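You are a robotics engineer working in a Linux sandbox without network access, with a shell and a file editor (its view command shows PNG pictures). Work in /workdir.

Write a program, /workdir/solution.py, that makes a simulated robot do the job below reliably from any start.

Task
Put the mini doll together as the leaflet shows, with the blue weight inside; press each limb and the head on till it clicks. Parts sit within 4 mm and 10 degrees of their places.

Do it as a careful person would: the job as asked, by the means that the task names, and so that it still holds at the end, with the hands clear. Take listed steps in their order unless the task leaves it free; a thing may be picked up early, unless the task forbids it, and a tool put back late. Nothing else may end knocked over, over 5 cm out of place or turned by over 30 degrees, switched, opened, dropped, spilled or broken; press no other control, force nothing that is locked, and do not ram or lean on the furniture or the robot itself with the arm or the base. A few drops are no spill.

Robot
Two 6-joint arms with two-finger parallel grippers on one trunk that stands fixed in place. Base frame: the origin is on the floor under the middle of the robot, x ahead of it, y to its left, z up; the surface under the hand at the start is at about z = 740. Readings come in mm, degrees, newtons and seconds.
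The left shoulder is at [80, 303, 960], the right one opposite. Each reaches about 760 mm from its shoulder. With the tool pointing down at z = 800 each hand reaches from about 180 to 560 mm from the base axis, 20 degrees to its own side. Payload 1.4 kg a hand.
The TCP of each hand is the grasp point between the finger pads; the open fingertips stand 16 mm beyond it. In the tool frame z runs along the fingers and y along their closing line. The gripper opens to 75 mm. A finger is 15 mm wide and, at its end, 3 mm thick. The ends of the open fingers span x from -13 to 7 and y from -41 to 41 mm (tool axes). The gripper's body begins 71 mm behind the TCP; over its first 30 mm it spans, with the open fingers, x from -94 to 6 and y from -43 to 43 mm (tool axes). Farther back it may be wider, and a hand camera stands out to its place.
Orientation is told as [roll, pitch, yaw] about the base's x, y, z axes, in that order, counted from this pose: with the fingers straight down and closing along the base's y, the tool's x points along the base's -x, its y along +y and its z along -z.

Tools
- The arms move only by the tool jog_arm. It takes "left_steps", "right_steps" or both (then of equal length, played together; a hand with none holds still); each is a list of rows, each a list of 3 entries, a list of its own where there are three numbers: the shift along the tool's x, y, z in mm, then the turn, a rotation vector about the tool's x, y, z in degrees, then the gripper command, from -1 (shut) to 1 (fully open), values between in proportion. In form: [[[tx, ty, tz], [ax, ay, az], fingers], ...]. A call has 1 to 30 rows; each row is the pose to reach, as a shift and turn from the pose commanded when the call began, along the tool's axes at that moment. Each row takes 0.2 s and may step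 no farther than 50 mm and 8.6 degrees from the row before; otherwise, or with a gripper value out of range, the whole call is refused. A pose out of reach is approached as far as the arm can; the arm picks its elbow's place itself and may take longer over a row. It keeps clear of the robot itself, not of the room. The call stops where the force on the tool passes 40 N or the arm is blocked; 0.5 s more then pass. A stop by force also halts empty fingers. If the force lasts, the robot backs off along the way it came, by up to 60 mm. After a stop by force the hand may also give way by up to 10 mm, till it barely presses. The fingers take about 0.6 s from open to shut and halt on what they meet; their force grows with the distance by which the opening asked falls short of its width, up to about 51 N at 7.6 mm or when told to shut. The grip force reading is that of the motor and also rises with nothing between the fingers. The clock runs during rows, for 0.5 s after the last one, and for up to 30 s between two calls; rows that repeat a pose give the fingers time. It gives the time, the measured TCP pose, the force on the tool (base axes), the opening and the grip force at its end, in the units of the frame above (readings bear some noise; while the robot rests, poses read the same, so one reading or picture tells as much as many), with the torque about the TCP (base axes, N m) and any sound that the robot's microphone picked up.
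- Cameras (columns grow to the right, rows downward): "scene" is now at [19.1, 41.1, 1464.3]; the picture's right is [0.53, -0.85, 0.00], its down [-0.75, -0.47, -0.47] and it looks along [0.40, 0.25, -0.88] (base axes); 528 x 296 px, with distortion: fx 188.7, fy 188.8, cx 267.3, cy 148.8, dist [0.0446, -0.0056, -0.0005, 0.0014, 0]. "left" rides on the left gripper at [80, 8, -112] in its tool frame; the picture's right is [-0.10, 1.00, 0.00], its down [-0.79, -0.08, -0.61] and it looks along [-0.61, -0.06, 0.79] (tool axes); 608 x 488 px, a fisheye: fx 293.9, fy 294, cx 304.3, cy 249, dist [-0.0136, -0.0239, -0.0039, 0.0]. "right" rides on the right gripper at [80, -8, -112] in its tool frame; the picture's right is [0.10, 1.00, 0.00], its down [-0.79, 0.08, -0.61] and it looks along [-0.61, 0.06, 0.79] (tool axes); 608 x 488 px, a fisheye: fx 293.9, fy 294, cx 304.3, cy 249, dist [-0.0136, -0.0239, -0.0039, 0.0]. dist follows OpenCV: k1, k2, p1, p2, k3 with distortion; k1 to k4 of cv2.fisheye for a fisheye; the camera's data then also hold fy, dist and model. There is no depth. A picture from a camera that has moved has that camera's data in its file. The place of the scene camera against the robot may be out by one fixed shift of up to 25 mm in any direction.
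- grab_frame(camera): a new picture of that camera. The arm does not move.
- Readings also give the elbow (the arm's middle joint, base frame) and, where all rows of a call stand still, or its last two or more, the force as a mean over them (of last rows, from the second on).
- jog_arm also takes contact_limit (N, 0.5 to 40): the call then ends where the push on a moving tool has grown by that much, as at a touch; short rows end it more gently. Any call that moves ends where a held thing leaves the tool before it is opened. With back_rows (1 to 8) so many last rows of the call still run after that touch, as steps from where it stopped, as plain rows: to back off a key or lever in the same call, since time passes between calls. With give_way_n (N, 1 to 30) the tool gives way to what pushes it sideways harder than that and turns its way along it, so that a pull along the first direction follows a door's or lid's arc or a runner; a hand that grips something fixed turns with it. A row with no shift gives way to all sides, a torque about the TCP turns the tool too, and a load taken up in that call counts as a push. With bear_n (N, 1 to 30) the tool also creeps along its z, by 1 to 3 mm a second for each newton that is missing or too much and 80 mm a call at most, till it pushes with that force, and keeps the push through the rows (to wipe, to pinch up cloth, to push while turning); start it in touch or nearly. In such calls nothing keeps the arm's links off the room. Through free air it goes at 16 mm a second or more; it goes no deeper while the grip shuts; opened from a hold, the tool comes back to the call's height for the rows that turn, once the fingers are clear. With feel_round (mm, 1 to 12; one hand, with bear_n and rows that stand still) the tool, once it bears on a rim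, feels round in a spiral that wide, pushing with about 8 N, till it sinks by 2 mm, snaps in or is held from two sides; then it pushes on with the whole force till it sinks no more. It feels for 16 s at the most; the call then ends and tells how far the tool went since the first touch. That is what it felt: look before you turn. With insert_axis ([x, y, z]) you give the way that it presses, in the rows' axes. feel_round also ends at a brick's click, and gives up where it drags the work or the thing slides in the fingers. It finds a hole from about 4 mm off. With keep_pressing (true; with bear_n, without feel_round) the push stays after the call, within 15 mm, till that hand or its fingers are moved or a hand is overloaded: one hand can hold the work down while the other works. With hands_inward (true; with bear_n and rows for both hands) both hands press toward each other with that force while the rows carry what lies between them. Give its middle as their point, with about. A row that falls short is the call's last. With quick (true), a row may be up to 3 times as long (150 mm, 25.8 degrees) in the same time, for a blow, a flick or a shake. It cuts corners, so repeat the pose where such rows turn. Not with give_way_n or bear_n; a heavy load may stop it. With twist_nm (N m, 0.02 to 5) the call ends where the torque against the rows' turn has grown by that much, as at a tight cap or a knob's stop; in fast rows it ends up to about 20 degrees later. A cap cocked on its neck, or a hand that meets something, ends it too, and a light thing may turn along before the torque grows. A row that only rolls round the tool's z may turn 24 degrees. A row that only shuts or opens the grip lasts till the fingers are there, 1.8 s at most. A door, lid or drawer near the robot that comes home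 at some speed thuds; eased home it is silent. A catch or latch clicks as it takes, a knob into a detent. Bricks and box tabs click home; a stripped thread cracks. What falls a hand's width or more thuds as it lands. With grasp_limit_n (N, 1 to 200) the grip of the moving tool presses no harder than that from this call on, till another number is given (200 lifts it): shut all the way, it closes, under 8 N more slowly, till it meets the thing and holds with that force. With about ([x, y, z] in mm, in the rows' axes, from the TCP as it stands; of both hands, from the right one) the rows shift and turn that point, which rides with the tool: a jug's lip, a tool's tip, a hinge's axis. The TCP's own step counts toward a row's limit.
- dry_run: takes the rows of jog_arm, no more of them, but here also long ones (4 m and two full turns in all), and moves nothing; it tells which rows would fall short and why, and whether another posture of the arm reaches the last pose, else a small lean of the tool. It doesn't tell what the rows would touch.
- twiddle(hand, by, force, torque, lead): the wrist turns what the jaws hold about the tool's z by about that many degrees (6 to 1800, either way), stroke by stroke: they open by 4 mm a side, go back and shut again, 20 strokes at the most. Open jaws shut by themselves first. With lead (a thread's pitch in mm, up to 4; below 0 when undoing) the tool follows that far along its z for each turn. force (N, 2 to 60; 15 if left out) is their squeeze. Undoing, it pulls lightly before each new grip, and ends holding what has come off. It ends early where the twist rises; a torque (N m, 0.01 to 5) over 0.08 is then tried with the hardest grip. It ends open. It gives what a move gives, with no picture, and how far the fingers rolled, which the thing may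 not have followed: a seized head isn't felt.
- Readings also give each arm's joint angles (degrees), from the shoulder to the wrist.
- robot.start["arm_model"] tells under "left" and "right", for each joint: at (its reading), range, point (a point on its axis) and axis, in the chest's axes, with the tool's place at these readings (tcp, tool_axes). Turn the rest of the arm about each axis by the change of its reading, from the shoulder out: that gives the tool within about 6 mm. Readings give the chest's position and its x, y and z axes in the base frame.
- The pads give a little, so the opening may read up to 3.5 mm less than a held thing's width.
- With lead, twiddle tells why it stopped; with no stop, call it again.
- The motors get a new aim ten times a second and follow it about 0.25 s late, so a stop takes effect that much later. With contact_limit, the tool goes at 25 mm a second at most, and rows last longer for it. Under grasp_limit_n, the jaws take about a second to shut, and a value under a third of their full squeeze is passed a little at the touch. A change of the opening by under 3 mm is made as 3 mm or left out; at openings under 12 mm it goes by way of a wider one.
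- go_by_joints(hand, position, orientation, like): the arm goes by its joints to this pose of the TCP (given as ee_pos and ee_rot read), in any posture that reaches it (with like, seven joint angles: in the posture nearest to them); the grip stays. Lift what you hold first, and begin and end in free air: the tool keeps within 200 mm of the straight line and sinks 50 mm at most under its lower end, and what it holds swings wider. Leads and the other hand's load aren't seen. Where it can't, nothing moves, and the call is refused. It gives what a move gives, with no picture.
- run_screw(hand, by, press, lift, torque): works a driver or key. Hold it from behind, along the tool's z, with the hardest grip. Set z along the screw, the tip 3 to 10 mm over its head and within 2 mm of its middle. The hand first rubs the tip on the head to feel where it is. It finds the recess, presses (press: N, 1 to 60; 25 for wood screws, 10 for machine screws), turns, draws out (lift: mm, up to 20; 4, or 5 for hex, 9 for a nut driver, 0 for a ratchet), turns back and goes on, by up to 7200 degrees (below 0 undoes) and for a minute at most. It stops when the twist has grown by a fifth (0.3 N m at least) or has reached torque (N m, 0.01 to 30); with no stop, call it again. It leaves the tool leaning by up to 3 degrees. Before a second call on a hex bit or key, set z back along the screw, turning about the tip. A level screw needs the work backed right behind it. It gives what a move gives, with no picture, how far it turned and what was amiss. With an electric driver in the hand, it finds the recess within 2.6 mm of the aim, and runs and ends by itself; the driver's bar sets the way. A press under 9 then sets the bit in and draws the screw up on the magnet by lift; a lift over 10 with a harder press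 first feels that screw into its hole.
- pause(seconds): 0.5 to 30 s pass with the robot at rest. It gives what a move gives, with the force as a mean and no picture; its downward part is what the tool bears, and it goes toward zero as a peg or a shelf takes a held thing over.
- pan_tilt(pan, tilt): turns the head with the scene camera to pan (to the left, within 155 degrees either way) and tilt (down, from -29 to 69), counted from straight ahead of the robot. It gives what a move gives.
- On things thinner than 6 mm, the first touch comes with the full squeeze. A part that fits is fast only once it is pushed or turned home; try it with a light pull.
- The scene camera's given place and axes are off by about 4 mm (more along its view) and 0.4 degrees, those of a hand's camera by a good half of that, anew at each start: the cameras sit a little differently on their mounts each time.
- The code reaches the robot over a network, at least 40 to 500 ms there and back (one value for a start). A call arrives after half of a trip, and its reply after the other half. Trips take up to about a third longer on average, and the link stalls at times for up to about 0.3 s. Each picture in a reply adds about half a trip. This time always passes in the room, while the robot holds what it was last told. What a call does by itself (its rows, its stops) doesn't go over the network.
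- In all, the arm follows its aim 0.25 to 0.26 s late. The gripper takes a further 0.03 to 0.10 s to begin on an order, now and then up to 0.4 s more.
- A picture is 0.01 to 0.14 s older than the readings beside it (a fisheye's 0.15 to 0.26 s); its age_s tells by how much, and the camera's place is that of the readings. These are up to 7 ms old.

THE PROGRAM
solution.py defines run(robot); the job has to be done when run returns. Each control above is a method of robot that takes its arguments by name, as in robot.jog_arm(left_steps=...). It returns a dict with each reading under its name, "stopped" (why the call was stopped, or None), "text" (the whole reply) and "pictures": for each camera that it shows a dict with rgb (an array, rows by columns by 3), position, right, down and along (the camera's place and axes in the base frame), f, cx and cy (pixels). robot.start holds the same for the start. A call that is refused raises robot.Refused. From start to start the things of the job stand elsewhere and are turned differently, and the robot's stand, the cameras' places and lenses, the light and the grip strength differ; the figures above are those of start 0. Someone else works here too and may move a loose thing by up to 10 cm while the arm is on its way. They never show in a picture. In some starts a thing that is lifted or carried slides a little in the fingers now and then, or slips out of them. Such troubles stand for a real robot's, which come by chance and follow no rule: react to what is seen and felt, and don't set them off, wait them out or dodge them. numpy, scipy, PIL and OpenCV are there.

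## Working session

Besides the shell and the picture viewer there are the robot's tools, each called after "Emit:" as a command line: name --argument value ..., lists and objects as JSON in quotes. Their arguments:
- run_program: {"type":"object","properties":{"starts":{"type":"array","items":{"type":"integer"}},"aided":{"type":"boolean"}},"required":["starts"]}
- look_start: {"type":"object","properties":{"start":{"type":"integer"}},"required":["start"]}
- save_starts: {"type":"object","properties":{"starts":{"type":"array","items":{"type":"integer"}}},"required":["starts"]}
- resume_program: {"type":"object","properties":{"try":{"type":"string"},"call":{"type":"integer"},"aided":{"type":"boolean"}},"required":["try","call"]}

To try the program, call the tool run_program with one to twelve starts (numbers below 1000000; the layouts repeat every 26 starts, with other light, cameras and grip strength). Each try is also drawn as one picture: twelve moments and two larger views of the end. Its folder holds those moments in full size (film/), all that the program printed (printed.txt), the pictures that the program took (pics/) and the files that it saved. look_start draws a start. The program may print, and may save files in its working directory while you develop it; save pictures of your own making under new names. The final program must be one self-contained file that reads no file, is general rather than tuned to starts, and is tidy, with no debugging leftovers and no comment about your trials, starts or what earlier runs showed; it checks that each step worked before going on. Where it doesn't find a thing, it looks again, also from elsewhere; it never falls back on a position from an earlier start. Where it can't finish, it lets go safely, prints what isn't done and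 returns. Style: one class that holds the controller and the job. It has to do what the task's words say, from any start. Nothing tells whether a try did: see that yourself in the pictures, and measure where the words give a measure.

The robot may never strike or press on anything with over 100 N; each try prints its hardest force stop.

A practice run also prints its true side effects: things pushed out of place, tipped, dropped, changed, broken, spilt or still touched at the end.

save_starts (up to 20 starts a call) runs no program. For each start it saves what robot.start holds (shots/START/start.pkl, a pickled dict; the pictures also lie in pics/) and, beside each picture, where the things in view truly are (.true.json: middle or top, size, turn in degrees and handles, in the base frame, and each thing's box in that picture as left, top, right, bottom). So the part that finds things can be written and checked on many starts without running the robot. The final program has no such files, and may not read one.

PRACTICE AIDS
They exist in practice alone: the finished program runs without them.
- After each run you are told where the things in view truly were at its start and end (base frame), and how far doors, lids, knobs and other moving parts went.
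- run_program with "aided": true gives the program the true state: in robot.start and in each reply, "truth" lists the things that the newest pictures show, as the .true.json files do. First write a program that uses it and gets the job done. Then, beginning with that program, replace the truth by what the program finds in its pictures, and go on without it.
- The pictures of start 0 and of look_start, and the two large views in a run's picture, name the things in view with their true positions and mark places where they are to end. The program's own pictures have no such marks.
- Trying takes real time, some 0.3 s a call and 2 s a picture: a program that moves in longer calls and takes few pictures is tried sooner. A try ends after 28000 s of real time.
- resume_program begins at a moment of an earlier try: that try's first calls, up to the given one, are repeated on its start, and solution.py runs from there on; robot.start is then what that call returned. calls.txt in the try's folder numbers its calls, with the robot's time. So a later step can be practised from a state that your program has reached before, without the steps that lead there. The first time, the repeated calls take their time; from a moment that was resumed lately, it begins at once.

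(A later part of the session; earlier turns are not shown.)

```bash
cd /workdir; ls; wc -l src/*.py; cat src/a_geometry.py src/b_models.py
```

```text
build.sh
dbg
dev
old
pics
resume.sh
runs
shots
solution.py
src
start0
tmp
   219 src/a_geometry.py
   210 src/b_models.py
   303 src/c_vision.py
   174 src/d_plan.py
    37 src/e12.py
    74 src/e9.py
   523 src/k_core.py
   220 src/l_room.py
   262 src/m_plan.py
   257 src/n_skills.py
    82 src/o_run.py
   120 src/x_dev.py
    50 src/x_e.py
     3 src/z_blob.py
  2534 total
"""Puts the mini doll together: weight, legs, arms, head and soother.

Millimetres, degrees and newtons throughout. A pose is a 4 x 4 matrix, a twist
is a shift followed by a rotation vector.
"""
from types import SimpleNamespace

import cv2
import numpy as np
from scipy import ndimage
from scipy.interpolate import PchipInterpolator
from scipy.spatial import ConvexHull

RAD = np.pi / 180
TABLE = 740.0
UP = np.array([0.0, 0.0, 1.0])


class Record(SimpleNamespace):
    """Plain data that equals only itself."""
    __eq__, __ne__, __hash__ = object.__eq__, object.__ne__, object.__hash__


# ------------------------------------------------------------------ geometry

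def norm(v):
    return np.linalg.norm(v, axis=-1)


def unit(v):
    return np.asarray(v, float) / (norm(v)[..., None] + 1e-12)


def wrap(angle):
    return (angle + 180) % 360 - 180


def azimuth(v):
    return np.arctan2(v[..., 1], v[..., 0]) / RAD


def turn(axis, angle):
    """Pose(s) of a rotation about the x (0), y (1) or z (2) axis."""
    angle = np.asarray(angle, float) * RAD
    i, j = (axis + 1) % 3, (axis + 2) % 3
    m = np.zeros(angle.shape + (4, 4))
    m[..., axis, axis] = m[..., 3, 3] = 1
    m[..., i, i] = m[..., j, j] = np.cos(angle)
    m[..., j, i] = np.sin(angle)
    m[..., i, j] = -np.sin(angle)
    return m


def shift(*p):
    """Pose(s) of a shift, given as one vector or as x, y, z."""
    p = np.asarray(p[0], float) if len(p) == 1 else np.stack(np.broadcast_arrays(*p), -1)
    m = np.zeros(p.shape[:-1] + (4, 4)) + np.eye(4)
    m[..., :3, 3] = p
    return m


def raised(m, height):
    return shift(0, 0, height) @ m


def inverse(m):
    return np.linalg.inv(m)


def apply(m, p):
    return np.asarray(p, float) @ np.swapaxes(m[..., :3, :3], -1, -2) + (
        m[..., None, :3, 3] if np.ndim(p) > 1 else m[..., :3, 3])


def moved_balls(m, balls):
    """Balls, as rows of x, y, z and radius, at the pose(s) m."""
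    centres = apply(m, balls[..., :3])
    return np.concatenate([centres, np.broadcast_to(balls[..., 3:], centres.shape[:-1] + (1,))], -1)


def pose_of(twist):
    m = shift(twist[:3])
    m[:3, :3] = cv2.Rodrigues(np.asarray(twist[3:], float) * RAD)[0]
    return m


def twist_of(m):
    return np.r_[m[:3, 3], cv2.Rodrigues(m[:3, :3].copy())[0].ravel() / RAD]


def about(centre, twist):
    """Pose that shifts a point and turns about it."""
    return shift(centre) @ pose_of(twist) @ shift(-np.asarray(centre))


def twist_about(centre, m):
    return twist_of(shift(-np.asarray(centre)) @ m @ shift(centre))


def adjoint(m):
    """Takes twists from the frame m to the frame in which m is given."""
    a = np.zeros((6, 6))
    a[:3, :3] = a[3:, 3:] = m[:3, :3]
    a[:3, 3:] = np.cross(m[:3, 3], m[:3, :3].T).T * RAD
    return a


def between(a, b, n):
    """n poses on the straight way from a to b, ending at b."""
    step = twist_of(inverse(a) @ b)
    return np.array([a @ pose_of(step * k / n) for k in range(1, n + 1)])


# ------------------------------------------------------------------ the arms

SIDE = {"left": 1, "right": -1}
OTHER = {"left": "right", "right": "left"}
DOWN = np.diag([-1.0, 1.0, -1.0, 1.0])
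JOINT_LOW = np.array([-148, -88, 33, -88, 2, -118.0])
JOINT_HIGH = np.array([173, 118, 175, 88, 178, 118.0])
STIFFNESS = np.array([80, 80, 80, 10, 10, 10.0]) * RAD     # N m per degree
DEAD_BAND = np.array([0.25, 0.5, 0.45, 0.35, 0.42, 0.33])     # lag of a joint by friction
WRIST_TO_TCP = np.array([44, 0, 166.3])
LEVER = np.array([4.19, 0, -0.3])     # the readings make up by so many mm for a degree of error in the wrist's pitch
OPEN = 75.0
FINGERS, HAND = 44, 69                                     # so many balls cover the fingers, and the whole hand
STAND = np.array([[-300, -428, 800], [165, 428, 872.0]])   # the plate that carries the arms


def tool_pose(point, tilt, heading):
    """Fingers down, tilted towards the heading, closing level across it."""
    return shift(point) @ turn(2, heading) @ turn(1, -np.asarray(tilt)) @ DOWN


def links(hand, q):
    """Frames of the six joints and of the tool."""
    s, q = SIDE[hand], np.moveaxis(np.asarray(q, float), -1, 0)
    frames = [shift(60, 300 * s, 960) @ turn(2, -s * q[0])]
    for step in (shift(20, 0, 0) @ turn(1, q[1]), shift(0, 0, 264) @ turn(1, q[2] - 90),
                 shift(245, 0, 60) @ turn(1, q[3] - 90),
                 shift(0, 0, -74) @ turn(0, s * (q[4] - 90)), turn(2, s * q[5]),
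                 DOWN @ shift(WRIST_TO_TCP)):
        frames.append(frames[-1] @ step)
    return frames


def forward(hand, q):
    return links(hand, q)[-1]


def joint_twists(hand, q):
    """Twist about the base's origin of a degree of each joint, as columns."""
    s = SIDE[hand]
    frames = links(hand, q)
    axes = np.array([f[:3, i] * sign for f, i, sign in
                     zip(frames, (2, 1, 1, 1, 0, 2), (-s, 1, 1, 1, s, s))])
    points = np.array([f[:3, 3] for f in frames[:6]])
    return np.hstack([np.cross(points, axes) * RAD, axes]).T


def backward(hand, tool):
    """Joint angles for the tool pose(s); out of reach, the elbow comes out below its limit."""
    s = SIDE[hand]
    wrist = apply(tool, -WRIST_TO_TCP) - [60, 300 * s, 960]
    swing = azimuth(wrist)
    r = turn(2, -swing) @ tool @ DOWN
    pitch = np.arctan2(r[..., 0, 2], r[..., 2, 2])
    x = np.hypot(wrist[..., 0], wrist[..., 1]) + 74 * np.sin(pitch) - 20
    z = wrist[..., 2] + 74 * np.cos(pitch)
    upper, lower = 264, np.hypot(245, 60)
    bend = np.arccos(np.clip((x * x + z * z - upper ** 2 - lower ** 2) / (2 * upper * lower), -1, 1))
    q2 = (np.arctan2(x, z) - np.arctan2(lower * np.sin(bend), upper + lower * np.cos(bend))) / RAD
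    q3 = (bend + np.arctan2(60, 245)) / RAD
    return np.stack([-s * swing, q2, q3, wrap(pitch / RAD - q2 - q3 + 180),
                     90 - s * np.arcsin(np.clip(r[..., 1, 2], -1, 1)) / RAD,
                     s * np.arctan2(r[..., 1, 0], r[..., 1, 1]) / RAD], -1)


def joint_drift(hand, q, way):
    """Change of the joints that would shift the tool by way, if all stayed linear."""
    q = np.clip(q, (-170, -90, 24, -120, 15, -170), (175, 130, 180, 120, 165, 170))
    return 100 * (backward(hand, shift(way / 100) @ forward(hand, q)) - q)


def joint_margin(q):
    return np.minimum(q - JOINT_LOW, JOINT_HIGH - q).min(-1)


def hand_balls(opening):
    """Balls (x, y, z, radius) in the tool frame that cover the hand; the fingers come first."""
    finger = [(4, 1.5, 12.5, 3.6), (3, 2, 7, 4.2), (-2, 2, 7, 4.2), (2.5, 2.5, 0, 4.8), (-6, 2.5, 0, 5.5),
              (2, 3, -9, 5.5), (-6, 3, -9, 6), (-14, 3, -9, 6), (1, 4.5, -20, 7), (-11, 4.5, -20, 7.5),
              (-22, 4, -20, 7), (-1, 7, -33, 9), (-17, 7, -33, 10), (-33, 6, -33, 9), (-3, 11, -50, 12),
              (-24, 11, -50, 13), (-46, 9, -48, 11), (-66, 9, -56, 10), (-86, 9, -62, 10),
              (-4, 11, -65, 11), (-26, 11, -65, 12), (-48, 11, -65, 12)]
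    balls = [(x, s * (y + opening / 2), z, r) for s in (1, -1) for x, y, z, r in finger]
    balls += [(x, y, -80, 16) for x in (-8, -32, -56, -80) for y in (-32, -11, 11, 32)]
    balls += [(-44, 0, z, 33) for z in (-105, -135, -165)] + [(-85, 0, -103, 24)]
    balls += [(83, 0, -116, 22), (58, 0, -122, 11), (38, 0, -124, 11), (16, 0, -126, 12), (-4, 0, -128, 12)]
    return np.array(balls, float)


def arm_balls(hand, q):
    """Balls that cover the upper arm and the forearm."""
    joints = np.stack([frame[..., :3, 3] for frame in links(hand, q)[1:5]], -2)
    blend = np.array([np.interp(np.r_[0:2.01:0.25, 3], range(4), row) for row in np.eye(4)]).T
    centres = blend @ joints
    return np.concatenate([centres, np.full(centres.shape[:-1] + (1,), 42.0)], -1)


def hand_hulls(opening):
    """Planes of the convex pieces of the hand that can hide things, in the tool frame."""
    pieces = [[(x, y, z) for x in (-94, 8) for y in (-50, 50) for z in (-57, -95)],
              [(x, y, z) for x in (-80, -12) for y in (-32, 32) for z in (-95, -230)],
              [(x, y, z) for x in (-20, 72) for y in (-10, 10) for z in (-115, -135)]]
    edge = [(8.5, 17.5, 4), (-2, 17.5, 4), (8.5, -10, 9), (8.5, -57, 25), (-68, -57, 22)]
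    for s in (1, -1):
        pieces.append([(x, s * (opening / 2 + y), z) for x, z, thick in edge for y in (-1, thick)])
    return [ConvexHull(p).equations for p in pieces]


# ------------------------------------------------------- shapes of the parts
# The torso, head, weight and soother stand on their origin, with x to the doll's
# front. A limb has its origin in the mouth of its socket, x away from the torso.

SKIN, WHITE, HAIR, BLUE, TEAL, HOLE, DULL = range(1, 8)
VOXEL = 0.7


def smooth(rows, n):
    k = np.arange(len(rows))
    return PchipInterpolator(k, np.asarray(rows, float))(np.linspace(0, k[-1], n * k[-1] + 1))


def loft(centres, u, v, n):
    """Closed grid of points through rings with these centres and half axes."""
    a = np.arange(n)[:, None] * 2 * np.pi / n
    grid = centres[:, None] + (1 + (np.pi / n) ** 2 / 3) * (np.cos(a) * u[:, None] + np.sin(a) * v[:, None])
    ends = [centres[i] + (grid[i] - centres[i]) * 0.01 for i in (0, -1)]
    return np.concatenate([ends[0][None], grid, ends[1][None]])


def lathe(rows, n):
    """Rings about z from rows of z, half x[, half y[, centre x]]."""
    rows = np.asarray(rows, float).T
    zero = 0 * rows[0]
    return loft(np.c_[rows[3] if len(rows) > 3 else zero, zero, rows[0]],
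                np.c_[rows[1], zero, zero], np.c_[zero, rows[min(2, len(rows) - 1)], zero], n)


def egg(centre, radii, n=20):
    a = np.linspace(0.12, np.pi - 0.12, n // 2 + 1)
    return lathe(np.c_[-np.cos(a), np.sin(a)], n) * radii + centre


def stud(seat, radius):
    """A flat boss with its white peg."""
    rows = [(-10, radius), (-5, radius), (-2.5, radius), (-0.6, radius), (0, radius - 0.6),
            (0, 4.62), (2.4, 4.6), (4.8, 4.6), (7.1, 3.3)]
    return apply(seat @ turn(1, 90), lathe(rows, 28)), [SKIN] * 6 + [WHITE] * 4


HIP = {s: shift(24.55, 15.8 * s, 14.8) @ turn(2, 22.25 * s) for s in (1, -1)}
SHOULDER = {s: shift(2.94, 28.15 * s, 67.9) @ turn(2, 76.64 * s) for s in (1, -1)}


def torso_shape():
    nappy = smooth([(2, 22.83, 25.82), (9.9, 24.13, 27.95), (17.9, 24.79, 28.53),
                    (26.8, 25.75, 29.13), (35.68, 24.98, 28.96)], 3)
    chest = smooth([(35.98, 24.73, 28.31), (44.7, 24.11, 28.04), (55.6, 23.45, 27.19),
                    (66.5, 22.52, 26.55), (74.5, 21.98, 24.87), (80.4, 21.29, 22.99),
                    (85.4, 18.1, 18.48), (88.4, 16.29, 16.03)], 3)
    neck = [(91.4, 13.73, 13.73), (94.3, 13.73, 13.73), (95.3, 12.22, 12.22), (95.3, 11.13, 11.13)]
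    body = lathe(np.vstack([nappy, chest, neck]), 72)
    colours = [SKIN] + [WHITE] * len(nappy) + [SKIN] * (len(chest) + 3) + [HOLE]
    return ([(body, colours)] + [stud(seat, 12.24) for seat in HIP.values()]
            + [stud(seat, 10.26) for seat in SHOULDER.values()])


def leg_shape():
    rows = smooth([(0, 13.50, 13.62, 0), (6.90, 13.74, 13.82, 0), (14.71, 13.92, 13.83, -0.11),
                   (23.56, 13.63, 13.64, -0.14), (32.41, 12.20, 12.36, -0.80), (41.27, 11.16, 11.18, -2.11),
                   (49.19, 10.59, 10.64, -3), (57, 9.27, 9.35, -3.87), (64.91, 8.02, 8.02, -4.92),
                   (72.84, 7.09, 7.32, -5.84)], 4)
    shank = apply(turn(1, 90) @ turn(2, 180), lathe(np.vstack([(0, 4.80, 4.80, 0), rows]), 40))
    return [(shank, [HOLE] + [SKIN] * (len(rows) + 1)),
            (egg((74.51, 0, 3.28), (6.06, 8.77, 16.96), 56), SKIN),
            (egg((75.12, 0, 15.89), (2.97, 8.42, 3.89), 28), SKIN)]


def arm_shape(side):
    rows = smooth([(0, 0, 0, 10.65, 10.68, 0), (7.25, 0, 0, 10.73, 10.82, 0),
                   (14.49, -0.09, 0.04, 10.97, 10.87, 2), (21.74, 0.67, 0.07, 10.52, 10.46, 12),
                   (29.2, 3.01, 0.11, 10.12, 9.94, 40), (29.61, 6.16, 0.24, 9.83, 9.68, 68),
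                   (32.79, 18.63, 0.59, 8.42, 8.25, 78), (35.37, 27.95, 0.86, 7.46, 7.16, 80),
                   (36.46, 36.23, 1.29, 6.94, 6.67, 80), (36.36, 41.49, 1.44, 7.05, 8.04, 80)], 4)
    rows = np.vstack([(0, 0, 0, 4.8, 4.8, 0), rows])
    bend, zero = rows[:, 5] * RAD, 0 * rows[:, 0]
    limb = loft(rows[:, :3], np.c_[-np.sin(bend), np.cos(bend), zero] * rows[:, 3:4],
                np.c_[zero, zero, rows[:, 4]], 36)
    pieces = [(limb, [HOLE] + [SKIN] * len(rows)),
              (egg((36.41, 41.98, 1.39), (7.03, 8.98, 7.89)), SKIN),
              (egg((36.15, 48.15, 1.68), (5.22, 2.28, 9.05)), SKIN),
              (egg((31.09, 44.75, 2.11), (3.77, 2.57, 5.21)), SKIN)]
    return [(grid * [1, -side, 1], colour) for grid, colour in pieces]


def head_shape():
    ball = egg((0, 0, 0), (1, 1, 1), 72)
    x, y, z = np.moveaxis(ball, 2, 0)
    bulge = -0.16 * x * z - 0.55 * z * (1 - z * z) - 0.08 * x * y * y + 0.6 * z * y * y
    skull = ball * ((29.93, 27.18, 30.61) + bulge[..., None]) + (1.12, 0, 36.43)
    pieces = [(lathe(np.c_[[0, 4, 8, 12, 17], np.linspace(17.72, 18.6, 5)], 48), SKIN), (skull, HAIR),
              (egg((9.14, 0, 22.37), (20.44, 22.37, 20.6), 48), SKIN),
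              (egg((17.79, 0, 10.72), (6.76, 8.56, 8.96), 24), SKIN),
              (egg((28.52, 0, 27.36), (5.27, 4.53, 3.39), 16), SKIN),
              (egg((32.08, 0, 17.85), (2.96, 4.81, 2.63), 16), SKIN)]
    for s in (1, -1):
        pieces += [(egg((16.36, 10.66 * s, 21.24), (11.3, 10.26, 11.69), 24), SKIN),
                   (egg((0, 27 * s, 29.83), (4.78, 3.17, 7.06), 24), SKIN)]
    return pieces


def weight_shape():
    return [(lathe([(0, 9.4)] + [(z, 10.35) for z in np.linspace(1, 79.9, 21)] + [(80.9, 9.4)], 36), BLUE)]


def soother_shape():
    rows = [(0, 9.9), (0.6, 10.5), (2.3, 10.5), (2.9, 9.9), (3.1, 5.8), (8, 5.8), (13.6, 5.7), (15, 4.3)]
    return [(lathe(rows, 48), [DULL] * 2 + [TEAL] * 7)]


def mesh_edges(grid, colours):
    """Per edge: middle, the normals and colours of its two faces, length, way across it."""
    beside = np.roll(grid, -1, 1)
    normal = unit(np.cross(beside[1:] - grid[:-1], grid[1:] - beside[:-1]))
    centre = (grid[1:] + grid[:-1] + beside[1:] + beside[:-1]) / 4
    normal *= np.sign(((centre - centre.mean((0, 1))) * normal).sum())
    along = [(grid[1:] + grid[:-1]) / 2, np.roll(normal, 1, 1), normal, colours, colours,
             norm(grid[1:] - grid[:-1]), centre - np.roll(centre, 1, 1)]
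    around = [(grid + beside)[1:-1] / 2, normal[:-1], normal[1:], colours[:-1], colours[1:],
              norm(beside - grid)[1:-1], centre[1:] - centre[:-1]]
    return [np.concatenate([x.reshape(-1, *x.shape[2:]) for x in pair]) for pair in zip(along, around)]


def fill_voxels(model, grid, colours):
    points, labels = [], []
    closed = np.concatenate([grid, grid[:, :1]], 1)
    for a, b, colour in zip(closed, closed[1:], colours[:, 0]):
        band = np.linspace(a, b, int(norm(b - a).max() / VOXEL * 2) + 2)
        steps = int(norm(np.diff(band, axis=1)).max() / VOXEL * 2) + 2
        points.append(np.linspace(band[:, :-1], band[:, 1:], steps).reshape(-1, 3))
        labels.append(np.full(len(points[-1]), colour))
    index = ((np.concatenate(points) - model.corner) / VOXEL).astype(int)
    low, high = index.min(0) - 1, index.max(0) + 2
    piece = np.zeros(high - low, np.uint8)
    piece[tuple((index - low).T)] = np.concatenate(labels)
    piece[ndimage.binary_fill_holes(piece > 0) & (piece == 0)] = np.bincount(colours.ravel()).argmax()
    room = model.voxels[tuple(map(slice, low, high))]
    room[room == 0] = piece[room == 0]


def build_model(pieces, balls):
    """Edges for the outline, voxels for what a part hides, balls for keeping clear of it."""
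    pieces = [(grid, np.broadcast_to(np.reshape(colour, (-1, 1)), (len(grid) - 1, grid.shape[1])))
              for grid, colour in pieces]
    columns = [np.concatenate(c) for c in zip(*[mesh_edges(*piece) for piece in pieces])]
    model = Record(**dict(zip(("point", "normal1", "normal2", "colour1", "colour2", "length", "across"), columns)))
    low, high = model.point.min(0), model.point.max(0)
    model.middle, model.corner = (low + high) / 2, low - 3
    model.radius = norm(model.point - model.middle).max() + 1
    model.voxels = np.zeros(np.ceil((high - low + 6) / VOXEL).astype(int), np.uint8)
    for piece in pieces:
        fill_voxels(model, *piece)
    model.balls = np.array(balls, float)
    solid = model.voxels > 0
    shell = np.random.default_rng(0).permutation(np.argwhere(solid & ~ndimage.binary_erosion(solid)))[:3500]
    model.cloud, model.cloud_colour = model.corner + VOXEL * (shell + 0.5), model.voxels[tuple(shell.T)]
    model.cloud_normal = -unit(np.stack(np.gradient(ndimage.gaussian_filter(solid * 1.0, 1.5)), -1)[tuple(shell.T)])
    model.hull = model.point[ConvexHull(model.point).vertices]
    model.colour = {BLUE: BLUE, TEAL: TEAL}.get(model.colour1[-1], SKIN)
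    return model


def build_models():
    pegs = [(*apply(seat, (2, 0, 0)), 6) for seat in (*HIP.values(), *SHOULDER.values())]
    models = {
        "torso": build_model(torso_shape(), [(0, y, z, r) for y in (-4, 4) for z, r in
                                             ((14, 25), (30, 26), (50, 24), (68, 22))] + [(0, 0, 85, 16)] + pegs),
        "leg": build_model(leg_shape(), [(6, 0, 0, 14), (21, 0, 0, 14), (36, 0, -1, 12), (49, 0, -3, 11),
                                         (61, 0, -4, 9), (73, 0, -4, 9), (74, 0, 11, 9)]),
        "head": build_model(head_shape(), [(1, 0, 36, 31), (0, 0, 8, 19), (16, 0, 20, 19)]),
        "weight": build_model(weight_shape(), [(0, 0, z, 11.5) for z in np.linspace(7, 74, 6)]),
        "soother": build_model(soother_shape(), [(0, 0, 2, 10), (0, 0, 10, 5.5)])}
    head = models["head"]
    head.cloud_colour[head.cloud @ [-0.62, 0, 0.78] < 24] = SKIN
    for name, s in SIDE.items():
        models[name + " arm"] = build_model(arm_shape(s), [
            (5, 0, 0, 11), (16, 0, 0, 11), (28, -3 * s, 0, 10.5), (32, -16 * s, 0, 9),
            (35, -29 * s, 1, 8), (36, -42 * s, 1, 9)])
    for kind, model in models.items():
        model.up, model.long = REST[kind][2, :3], 0 if kind in LIMBS else 2
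    return models


ROUND, LIMBS = ("weight", "soother"), ("leg", "left arm", "right arm")
REST = {"torso": np.eye(4), "head": np.eye(4), "weight": np.eye(4), "soother": np.eye(4), "leg": shift(0, 0, 13.6),
        **{name + " arm": shift(0, 0, 12.4) @ turn(1, 3.5) @ turn(0, 3.4 * s) for name, s in SIDE.items()}}
SPINS = turn(2, np.arange(0, 360, 15))
FALLEN = {"torso": turn(1, 94) @ SPINS, "head": turn(1, 97) @ SPINS, "weight": turn(1, [90]), "soother": turn(1, [113]),
          "leg": np.vstack([turn(1, 4) @ turn(0, [-90, -45, 45, 90]), turn(1, [-90])]),
          "left arm": turn(0, [180]), "right arm": turn(0, [180])}


def ways_to_lie(kind, model, any_way):
    """Poses on a floor at z = 0, turned all round: as the part usually lies, and as it may after a fall."""
    usual = turn(2, np.arange(0, 360, 360 if kind in ROUND else 10)) @ REST[kind]
    fallen = raised(FALLEN[kind], -apply(FALLEN[kind], model.hull)[..., 2].min(1))
    fallen = (turn(2, np.arange(0, 360, 12))[:, None] @ fallen).reshape(-1, 4, 4)
    return np.vstack([usual, fallen]) if any_way else usual


def way_of(model, pose):
    """How a part lies on the table, as a pose over the origin of a floor at z = 0."""
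    return shift(*-apply(pose, model.middle)[:2], -TABLE) @ pose


def lies_as_usual(kind, pose):
    return pose[2, :3] @ REST[kind][2, :3] > np.cos(22 * RAD)
```

```bash
cd /workdir; cat src/d_plan.py src/m_plan.py
```

```text
# ------------------------------------------------------ room, grasps and jobs

MAP_CORNER, MAP_CELL = np.array([-100.0, -900.0]), 10.0
MAP = np.dstack([np.moveaxis(np.indices((120, 180)), 0, 2) * MAP_CELL + MAP_CORNER, np.full((120, 180), TABLE)])
TALL = TABLE + 275      # whatever stands on the table and is no part is taken to reach so high


def map_room(shots, balls):
    """From pictures with their cameras' poses: distances to the edge of the bare table and to tall things."""
    votes = np.zeros((2,) + MAP.shape[:2])
    for camera, view in shots:
        points, things = apply(inverse(camera), MAP), moved_balls(inverse(camera), balls)
        uv = project(view, points)
        hidden = (norm(things[:, :3]) ** 2 - (unit(points) @ things[:, :3].T) ** 2 < (things[:, 3] + 10) ** 2).any(-1)
        hidden |= (box_gap(camera[:3, 3] + (MAP - camera[:3, 3]) * (1 - 110 / (camera[2, 3] - TABLE)), STAND) < 20)
        weight = in_picture(view, uv, 4) * ~hidden * (1 - sample(view.dark, uv)) * (400 / norm(points)) ** 3
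        votes += weight * (np.array([sample(view.ground, uv), sample(view.green, uv)]) - 0.5)
    under = (norm(MAP[..., None, :2] - balls[:, :2]) < balls[:, 3] + 25).any(-1)
    flat, bare = (ndimage.binary_closing((v > 0.02) | under, iterations=2) for v in votes)
    flat = ndimage.binary_opening(flat, iterations=2)
    top = np.zeros(flat.shape, np.uint8)
    if flat.any():
        cv2.fillConvexPoly(top, cv2.convexHull(np.argwhere(flat)[:, ::-1].astype(np.int32)), 1)
    tall = ndimage.binary_opening((top > 0) & ~flat & (votes[0] < 0), iterations=4)
    tall = ndimage.binary_dilation(tall, iterations=8, mask=~flat)
    tall[-1, -1] = True
    return Record(edge=ndimage.distance_transform_edt(bare) * MAP_CELL - 5, flat=flat,
                  tall=ndimage.distance_transform_edt(~tall) * MAP_CELL - 5)


def on_map(field, points):
    index = np.moveaxis((points[..., :2] - MAP_CORNER) / MAP_CELL, -1, 0)
    return ndimage.map_coordinates(field, index.reshape(2, -1), order=1, mode="nearest").reshape(index.shape[1:])


def box_gap(points, box):
    return norm(np.maximum(np.maximum(box[0] - points, points - box[1]), 0))


def ball_gaps(balls, others, from_above=False):
    """Least gap between each set of balls and each of the others; from above, also on the way down."""
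    balls, others = balls.astype(np.float32), others.astype(np.float32)
    x, y, z = (balls[..., k, None] - others[:, k] for k in range(3))
    z = np.maximum(z, 0) if from_above else z
    return (np.sqrt(x * x + y * y + z * z) - balls[..., 3:]).min(-2) - others[:, 3]


def arm_gaps(balls, others, from_above=False):
    """Least gap between the balls of two hands with their arms, which the robot keeps farther apart."""
    balls, others = (b + (0, 0, 0, 20) * (b[..., 3:] > 40) for b in (balls, others))
    return ball_gaps(balls, others, from_above).min(-1)


TILTS = np.r_[-32:41:8, 44:65:4, 72]
# For each kind: the opening, the point of the tool that takes it, how near the fingertips may come to
# the table, and lines through it that can be pinched (point, direction, whether it can be pressed on so).
HOLDS = {
    "torso": (OPEN, (-2, 0, 0), 3, [((0, 0, z), (0, 0, 1), True) for z in (44, 52, 60)]),
    "head": (OPEN, (0, 0, 6), 3, [((1, 0, 38), (0, 0, 1), True)]),
    "weight": (48, (1, 0, 9), 3, [((0, 0, 73), (0, 0, 1), True), ((0, 0, 42), (0, 0, 1), False)]),
    "soother": (32, (2, 0, 10), 6, [((0, 0, 11), (0, 0, 1), True)]),
    "leg": (50, (1, 0, 9), 3, [((44, 0, -2.4), (1, 0, 0), True), ((51, 0, -3.2), (1, 0, 0), True),
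                               ((18, 0, 0), (1, 0, 0), False), ((63, 0, -4.5), (1, 0, 0), False)]),
    **{name + " arm": (42, (1, 0, 9), 3, [((x, 0, 0), (1, 0, 0), True) for x in (12, 15)] + [
        ((x, -y * s, 0.8), (0.2, -0.98 * s, 0), False) for x, y in ((33, 20), (36, 36))]) for name, s in SIDE.items()}}
SETTLES = {"torso": 15, "head": 15, "weight": 6, "soother": 45, "leg": 18, "left arm": 84, "right arm": 84}
HAPHAZARD = 7


def grasps_of(kind, model, lying):
    """Tool poses, in its own frame, that take a part which lies so on the table; their costs; which are firm.

    For the sake of reach there are also makeshift grasps, askew or with the very tips.
    """
    opening, pinch, floor, lines = HOLDS[kind]
    if kind in ROUND and not lies_as_usual(kind, lying):
        floor, lines = 2, [((0, 0, 41 if kind == "weight" else 13.5), (0, 0, 1), kind == "soother")]
    tools, cost, firm = [], [], []
    for point, direction, is_firm in lines:
        direction = lying[:3, :3] @ direction
        if abs(direction[2]) < 0.7 and kind != "head":
            headings, skews = azimuth(direction) + np.array([0, 180]), (0, -15, 15)
        elif kind in ROUND + ("head",):
            headings, skews = azimuth(lying[:3, 0]) + np.arange(0, 360, 15), (0,)
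        else:
            headings, skews = azimuth(lying[:3, 1 if kind == "torso" else 2]) + np.array([0, 180]), (0, -12, 12, 90)
        for skew in skews:
            for tips in (0, 3.5):
                makeshift = (abs(skew) > 12) + (tips > 0)
                tilts = np.repeat(TILTS[TILTS > (30 if tips else -90)], len(headings))
                tools.append(tool_pose(apply(lying, point) + 0.5 * tips * UP, tilts, np.resize(headings + skew, len(tilts)))
                             @ shift(-np.array(pinch) - tips * UP))
                cost.append(0.3 * ((tilts - 24) / 40) ** 2 + 0.4 * makeshift + 0.15 * (not is_firm))
                firm.append(np.full(len(tilts), is_firm and not makeshift))
    tools, balls = np.concatenate(tools), hand_balls(opening)
    heights = apply(tools, balls[:, :3])[..., 2] - balls[:, 3] - TABLE
    lift = np.maximum(floor - heights[:, :FINGERS].min(1), 0)
    tools = inverse(lying) @ raised(tools, lift)
    free = (heights[:, FINGERS:].min(1) + lift > 4.5) & (ball_gaps(moved_balls(tools, balls), model.balls).min(1) > 1.5)
    if kind == "torso":
        free &= ball_gaps(moved_balls(tools, hand_balls(52)), model.balls[-4:]).min(1) > 0
    return Record(tools=tools[free], cost=np.concatenate(cost)[free], firm=np.concatenate(firm)[free])


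def landings_of(kind, hull, grasps, rest):
    """For each grasp: the best tool pose for laying the part in this way, in the part's frame, and its cost.

    Where the hand can't hold it so, the part is tipped and settles by itself; from a cost of HAPHAZARD on it may not.
    """
    balls = hand_balls(HOLDS[kind][0])
    ways = np.concatenate([np.broadcast_to(rest, (1,) + grasps.shape),
                           tool_pose((0, 0, 0), np.arange(-56, 73, 4), 0)[:, None] @ inverse(grasps)])
    turned = ways @ inverse(rest)
    yaw = np.arctan2(turned[..., 1, 0] - turned[..., 0, 1], turned[..., 0, 0] + turned[..., 1, 1]) / RAD
    ways = turn(2, -yaw) @ ways
    ways[..., :2, 3] = (apply(rest, hull.mean(0)) - ways[..., :3, :3] @ hull.mean(0))[..., :2]
    ways[..., 2, 3] = -(ways[..., 2, :3] @ hull[::3].T).min(-1)
    ways[0] = rest
    tipped = np.arccos(np.clip(turned[..., 2, 2], -1, 1)) / RAD
    settles = SETTLES[kind] if lies_as_usual(kind, rest) else 5
    cost = np.where(tipped < settles, 0.3 * (tipped > 0.1) + tipped / 25, HAPHAZARD + tipped / 90)
    tools = ways @ grasps
    heights = tools[..., 2, :3] @ balls[:, :3].T + tools[..., 2, 3:] - balls[:, 3]
    cost[(heights[..., :FINGERS].min(-1) < 1) | (heights[..., FINGERS:].min(-1) < 4)] = np.inf
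    cost[(tools[..., 2, 2] > -0.25) | (tilt_of(tools) < -57)] = np.inf
    cost += 2 * np.clip(np.abs(tools[..., 2, 1]) - 0.2, 0, 1) + np.clip(-36 - tilt_of(tools), 0, 20) / 20
    return inverse(rest) @ tools[cost.argmin(0), np.arange(len(grasps))], cost.min(0)


def tilt_of(tools):
    """How far the fingers lean from straight down; above 0 where the camera is underneath."""
    return np.arctan2(-tools[..., 2, 0], -tools[..., 2, 2]) / RAD


NECK = 95.3
RUN_UP = 24
MOUTH = shift(35.6, 0, 17.6) @ turn(1, 90)
ON_NECK = shift(0, 0, 87.4)


def lane_of(job, tools):
    """Tool poses at the seat and at the start of the way in, as far as that isn't just above."""
    return shift(np.outer(np.unique([0, max(job.entry + RUN_UP - 70 * job.out[2], 0)]), job.out))[:, None] @ tools


def list_jobs(models):
    """The leaflet's steps. Seats are in the torso's frame, and out is the way by which a part leaves its seat.

    Samples are typical tool poses and holds those of the hand that steadies the torso; tilts are the
    least and the best for the hand that brings the part, and sweep covers the part on its way in.
    """
    def above(z):
        return tool_pose((0, 0, z), np.array([[8], [32]]), np.arange(0, 360, 60)).reshape(-1, 4, 4)

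    def limb(kind, seat, side, rank, point, tilts):
        holds = tool_pose(np.array([(0, 0, z) for z in (44, 52, 60)])[:, None, None], np.array([[56], [62]]),
                          side * np.array([79, 85, 90, 96])).reshape(-1, 4, 4) @ shift(2, 0, -5)
        return Record(kind=kind, rank=rank, seats=seat[None], out=seat[:3, 0], entry=7.1, tilts=tilts, holds=holds,
                      samples=seat @ tool_pose(point, np.array([44, 48]), 180))

    jobs = [Record(kind="weight", rank=0, seats=raised(SPINS, 24), out=UP, entry=NECK - 24, tilts=(-20, 16), holds=None,
                   samples=above(125))]
    jobs += [limb("leg", HIP[s], s, 1, (53, 0, 5.5), (42, 56)) for s in (1, -1)]
    jobs += [limb(name + " arm", SHOULDER[s], s, 2, (20, 0, 7), (42, 50)) for name, s in SIDE.items()]
    jobs += [Record(kind="head", rank=3, seats=ON_NECK[None], out=UP, entry=7.9, tilts=(-20, 16), holds=None,
                    samples=above(135)),
             Record(kind="soother", rank=4, seats=ON_NECK @ MOUTH @ SPINS, out=np.array([1.0, 0, 0]), entry=0,
                    tilts=(-90, 60), holds=None, samples=tool_pose((52, 0, 114), 66, np.array([160, 180, 200])))]
    for job in jobs:
        way_in = shift(np.outer([0, job.entry + RUN_UP], job.out)) @ job.seats[0]
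        job.sweep = moved_balls(way_in, models[job.kind].balls).reshape(-1, 4)
    return jobs

    # --------------------------------------------------------------- planning

    def loose(self):
        return [part for part in self.known() if part.parent not in self.parts and part is not self.torso]

    def carried(self):
        return next((part for part in self.parts if part.parent in self.hands), None)

    def move_cost(self, part):
        """Moving a part costs the more, the more often that was tried for the job at hand."""
        return MOVE_COST.get(part.kind, 1.0) + 0.3 * len(self.family(part)[2:]) + 1.2 * part.moves

    def bother(self, blocked):
        """What it costs to clear these parts away."""
        return blocked @ [self.move_cost(self.root(part)) for part in self.parts]

    def gone_by(self, job):
        """The parts that no longer lie about when the job is done."""
        earlier = {other.kind for other in self.jobs if other.rank < job.rank}
        return [part for part in self.loose() if part.kind in earlier or part.kind == job.kind != "leg"]

    def swept(self, job, sites, absent):
        """For poses of the doll: which parts lie where this job's part has to pass."""
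        return self.gaps(moved_balls(sites, job.sweep), absent)[1] < 6

    def rate_sites(self, sites):
        """For poses of the doll: what the remaining jobs cost there, and the tool poses that they need."""
        doll = self.family(self.torso)
        total, in_way = np.zeros(len(sites)), np.zeros((len(sites), len(self.parts)), bool)
        legs, lanes, rows, due = [], [], np.arange(len(sites)), 5
        for job in self.jobs:
            absent, ways = doll + self.gone_by(job), []
            for hand in self.hands:
                roles = [(hand, lane_of(job, job.samples), HOLDS[job.kind][0])]
                if job.holds is not None:
                    roles.append((self.other(hand), job.holds[None, [17, 18, 22]], OPEN))
                way = Record(cost=0, blocked=False, tools=[])
                for worker, tools, opening in roles:
                    tools = sites[:, None, None] @ tools
                    cost, blocked = self.assess(worker, tools, opening, absent=absent, margin=8)
                    cost, blocked = cost.max(1), blocked.any(1)
                    k = (cost + self.bother(blocked)).argmin(1)
                    way.cost, way.blocked = way.cost + cost[rows, k], way.blocked | blocked[rows, k]
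                    way.tools.append(tools[rows, 0, k])
                ways.append(way)
            first = np.less(*(way.cost + self.bother(way.blocked) for way in ways))[:, None]
            cost = np.where(first[:, 0], ways[0].cost, ways[1].cost)
            blocked = np.where(first, ways[0].blocked, ways[1].blocked) | self.swept(job, sites, absent)
            lanes += [np.where(first[..., None], *tools) for tools in zip(*(way.tools for way in ways))]
            total += np.minimum(cost, 2.5)
            if job.rank == max(1, self.jobs[0].rank):
                due = np.minimum(due, cost)
            if job.kind == "leg":
                legs.append(blocked[:, 3:5].sum(1))
                blocked[:, 3:5] = False
            in_way |= blocked
        if len(legs) == 2:
            total += MOVE_COST["leg"] * (np.minimum(*legs) > 1)
        return total + due + self.bother(in_way), np.stack(lanes, 1)

    def stations(self, part, poses, keep_free=None):
        """Cost of having the part lie at these poses; infinite off the bare table, or too near other things."""
        balls = moved_balls(poses, self.whole_model(part).balls)
        others = [moved_balls(self.where(p), p.model.balls) for p in self.known() if p not in self.family(part)]
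        gap = ball_gaps(balls * (1, 1, 0, 1), np.vstack(others + [(0, 0, 0, 0)]) * (1, 1, 0, 1)).min(1)
        edge = (on_map(self.room.edge, balls) - balls[..., 3]).min(1)
        cost = 0.4 * np.clip(1 - gap / 50, 0, 1) + 0.4 * np.clip(1 - edge / 60, 0, 1)
        cost[(gap < 18) | (edge < 22)] = np.inf
        if keep_free is not None:
            k = np.flatnonzero(cost < np.inf)
            cost[k[ball_gaps(balls[k] * (1, 1, -1, 1), keep_free * (1, 1, -1, 1), True).min(1) < 16]] += 3
        return cost

    def picks(self, part):
        """The ways to take the part where it lies: for each hand and grasp the cost and what is in the way."""
        if part.parent in self.hands:
            return Record(tools=inverse(part.pose)[None], firm=np.array([part.firm]),
                          cost=np.array([[0 if hand is part.parent else np.inf] for hand in self.hands]),
                          blocked=np.zeros((2, 1, len(self.parts)), bool))
        pose = self.where(part)
        grasps = grasps_of(part.kind, part.model, pose)
        rated = [self.assess(hand, pose @ grasps.tools, HOLDS[part.kind][0], self.family(part)) for hand in self.hands]
        cost, grasps.blocked = (np.array(x) for x in zip(*rated))
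        grasps.cost = cost + grasps.cost
        return grasps

    def uses(self, job, part, grasps):
        """The ways to bring the part to its seat by these grasps: for each hand and grasp, cost, seat and hindrances."""
        doll, site = self.family(self.torso), self.where(self.torso)
        tools = shift(job.out * (RELEASE if part is self.weight else 0)) @ job.seats @ grasps.tools[:, None]
        liking = 0.5 * ((tilt_of(tools) - job.tilts[1]) / 24) ** 2 + 0.5 * tools[..., 2, 1] ** 2
        fit = grasps.firm[:, None] & (tilt_of(tools) > job.tilts[0])
        absent = [part] + self.gone_by(job)
        result = Record(cost=[], blocked=[], seat=[])
        for hand in self.hands:
            cost, blocked = np.full(fit.shape, np.inf), np.zeros(fit.shape + (len(self.parts),), bool)
            rated = self.assess(hand, site @ lane_of(job, tools[fit]), HOLDS[job.kind][0], doll, absent, 6)
            cost[fit] = rated[0].max(0) + liking[fit]
            blocked[fit] = rated[1].any(0) | self.swept(job, site, doll + absent)
            if job.holds is not None:
                holding, in_way = self.assess(self.other(hand), site @ job.holds, OPEN, doll, absent, 6)
                k = (holding + self.bother(in_way)).argmin()
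                cost, blocked = cost + holding[k], blocked | in_way[k]
            rows, seat = np.arange(len(cost)), (cost + self.bother(blocked)).argmin(1)
            for column, values in zip(vars(result).values(), (cost[rows, seat], blocked[rows, seat], seat)):
                column.append(values)
        return Record(**{name: np.array(column) for name, column in vars(result).items()})

    def best_grasps(self, cost, count):
        """Hands and indices of the cheapest grasps, shuffled a little for variety."""
        order = np.argsort(cost + 0.5 * self.random.random(cost.shape), None)[:count]
        return [(self.hands[h], k) for h, k in zip(*np.unravel_index(order, cost.shape)) if cost[h, k] < np.inf]

    def reachable(self, part, poses, grasps, cost, count):
        """For poses of the part: the least cost of one of these grasps there, and its number among those given back."""
        choices = self.best_grasps(cost, count)
        table = np.full((len(poses), max(len(choices), 1)), np.inf)
        for column, (hand, k) in enumerate(choices):
            there, blocked = self.assess(hand, poses @ grasps[k], HOLDS[part.kind][0], absent=self.family(part))
            table[:, column] = cost[hand.index, k] + there + (100 if part.parent else 2) * self.bother(blocked)
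        return table.min(1), table.argmin(1), choices

    def move(self, part, poses, cost, worth=np.inf):
        """Moves the part to the best of these poses that one grasp allows, or first clears the way for that.

        Does nothing, and tells so, where that would cost more than it is worth.
        """
        grasps, order = self.picks(part), np.argsort(cost)[:min(900, (cost < np.inf).sum())]
        if not len(order):
            return False
        poses, cost, rest = poses[order], cost[order], way_of(part.model, poses[order[0]])
        landings, awkward = landings_of(part.kind, self.whole_model(part).hull, grasps.tools, rest)
        if not part.parent:
            awkward[awkward >= HAPHAZARD] = np.inf
        awkward = awkward + grasps.cost + 2 * self.bother(grasps.blocked)
        carry, column, choices = self.reachable(part, poses, landings, awkward, 70)
        total = cost + carry + norm(poses[:, :3, 3] - self.where(part)[:3, 3]) / 1500
        if not (total < worth).any():
            return worth == np.inf and not part.parent and self.move_by_stage(part, rest)
        hand, k = choices[column[total.argmin()]]
        station = poses[total.argmin()] @ landings[k] @ inverse(grasps.tools[k])
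        lanes = np.array([self.where(part), station]) @ grasps.tools[k]
        in_way = self.assess(hand, lanes, HOLDS[part.kind][0], absent=self.family(part))[1].any(0)
        if in_way.any() and not part.parent:
            balls = moved_balls(lanes, hand_balls(OPEN)).reshape(-1, 4)
            self.clear_away(self.parts[in_way.argmax()], np.vstack([balls, moved_balls(station, part.model.balls)]))
        else:
            part.firm, part.moves = grasps.firm[k], part.moves + 1
            self.pick(hand, part, grasps.tools[k])
            self.put_down(hand, part, station)
        return True

    def move_by_stage(self, part, rest):
        """Moves a fallen part to where it can be taken so as to lay it in this way.

        No grasp rolls a leg over, so it is stood on its socket in between.
        """
        lying = way_of(part.model, self.where(part))
        if lying[2, :3] @ rest[2, :3] > 0.95:
            return False
        if part.kind == "leg" and max(lying[2, 0], rest[2, 0]) < 0.7:
            lying = turn(1, -90)
        grasps = grasps_of(part.kind, part.model, raised(lying, TABLE))
        awkward = landings_of(part.kind, self.whole_model(part).hull, grasps.tools, rest)[1]
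        awkward = np.where(awkward < HAPHAZARD, awkward + grasps.cost, np.inf)
        poses, cost = self.places(part, lying, 2500)
        later = self.reachable(part, poses, grasps.tools, np.array([awkward] * 2), 24)[0]
        return self.move(part, poses, cost + np.minimum(later, 6 + norm(poses[:, :2, 3] - (420, 0)) / 200))

    def places(self, part, way, count, keep_free=None):
        """Poses within reach, drawn by chance, at which the part could lie in this way; and their costs."""
        cells = MAP[(self.room.edge > 30) & (MAP[..., 0] < 680) & (np.abs(MAP[..., 1]) < 480)]
        cells = cells[self.random.integers(len(cells), size=count)] + self.random.uniform(-5, 5, (count, 3)) * (1, 1, 0)
        if part is self.torso and lies_as_usual(part.kind, way):
            for name, side in SIDE.items():
                cells = cells[joint_margin(backward(name, tool_pose(cells + 100 * UP, 50, -20 * side))) > 0]
        poses = shift(cells) @ turn(2, self.random.uniform(0, 360, len(cells))) @ way
        cost = self.stations(part, poses, keep_free)
        return poses[cost < np.inf], cost[cost < np.inf]

    def restage(self, part, keep_free=None, weight=1.0):
        """Lays the part where it can be taken as its job needs, or at least nearer to that."""
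        poses, cost = self.places(part, REST[part.kind], 2500, keep_free)
        grasps = grasps_of(part.kind, part.model, raised(REST[part.kind], TABLE))
        uses = np.min([self.uses(job, part, grasps).cost for job in self.jobs if job.kind == part.kind], 0)
        later = self.reachable(part, poses, grasps.tools, uses - min(uses.min(), 9), 8)[0]
        middling = norm(poses[:, :2, 3] - (420, 0)) / 200
        if not self.move(part, poses, cost + np.minimum(weight * later, weight * 2 + middling + part.moves)):
            raise Setback("no way to move the %s" % part.kind)

    def clear_away(self, part, keep_free):
        """Moves a part out of these balls, and out of the way of the jobs to come."""
        self.depth += 1
        part = self.root(part)
        if self.depth > 4:
            raise Setback("the %s is in the way" % part.kind)
        if part is self.torso:
            return self.place_doll(np.inf, keep_free)
        site = self.where(self.torso) if self.site is None else self.site
        lanes = moved_balls(self.rate_sites(site[None])[1][0], hand_balls(OPEN)[::2]).reshape(-1, 4)
        self.restage(part, np.vstack([keep_free, lanes, moved_balls(site, self.footprint())]), 0.5)

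    def footprint(self):
        """Balls of the whole doll in the torso's frame."""
        return np.vstack([self.whole_model(self.torso).balls] + [job.sweep for job in self.jobs])

    def rate_doll(self, sites):
        feet = moved_balls(sites, self.footprint())
        edge = (on_map(self.room.edge, feet) - feet[..., 3]).min(1)
        return self.rate_sites(sites)[0] + np.clip((5 - edge) / 10, 0, 5)

    def place_doll(self, worth, keep_free=None):
        """Moves the doll to where the remaining jobs cost least, if that is less than it is worth."""
        sites, cost = (x[:1500] for x in self.places(self.torso, REST["torso"], 7000, keep_free))
        cost += self.rate_doll(sites)
        self.site = sites[cost.argmin()]
        by_stages = cost.min() + self.move_cost(self.torso) + 0.1 * cost + 0.5
        moved = self.move(self.torso, sites, np.minimum(cost, by_stages), worth)
        self.site = None
        if not moved and worth == np.inf:
            raise Setback("no way to move the doll")
        return moved

    def options(self, part, direct):
        """The best way to do each job that is due with this part, as it lies or after laying it elsewhere."""
        grasps = self.picks(part) if direct else grasps_of(part.kind, part.model, raised(REST[part.kind], TABLE))
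        for job in self.jobs:
            if job.rank == self.jobs[0].rank and job.kind == part.kind:
                uses = self.uses(job, part, grasps)
                blocked = uses.blocked | (grasps.blocked if direct else False)
                cost = uses.cost + self.bother(blocked) + (grasps.cost if direct else self.move_cost(part) + 0.7)
                cost += 0.2 * self.setbacks * self.random.random(cost.shape)
                h, k = np.unravel_index(cost.argmin(), cost.shape)
                yield Record(cost=cost[h, k], job=job, part=part, hand=self.hands[h], direct=direct,
                             grasp=grasps.tools[k], seat=job.seats[uses.seat[h, k]], blocked=blocked[h, k])

    def prepare(self):
        """The next job with its part, hand, grasp and seat; or None after a move that makes one easier."""
        self.depth, load, site = 0, self.carried(), self.where(self.torso)
        self.refresh_map()
        upright = site[2, 2] > 0.95 and load is not self.torso
        due = {job.kind for job in self.jobs if job.rank == self.jobs[0].rank}
        plans = [plan for part in self.loose() if part.kind in due and upright and load in (None, part)
                 for direct in (True, False) for plan in self.options(part, direct)]
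        best = min(plans, key=lambda plan: plan.cost, default=Record(cost=np.inf))
        ready = best.cost < np.inf and best.direct and not best.blocked.any()
        if load not in (None, self.torso) and not (ready and self.setbacks < 3):
            self.restage(load)
        elif best.cost == np.inf:
            self.place_doll(np.inf)
        elif not load and (best.cost > 3 or not self.done) and self.place_doll(
                self.rate_doll(site[None])[0] + max(best.cost - 4, 0) - self.move_cost(self.torso)):
            pass
        elif best.blocked.any():
            lanes = np.array([site @ best.seat] + [self.where(best.part)] * best.direct) @ best.grasp
            self.clear_away(self.parts[best.blocked.argmax()], moved_balls(lanes, hand_balls(OPEN)).reshape(-1, 4))
        elif not best.direct:
            self.restage(best.part)
        else:
            return best
        return None
```

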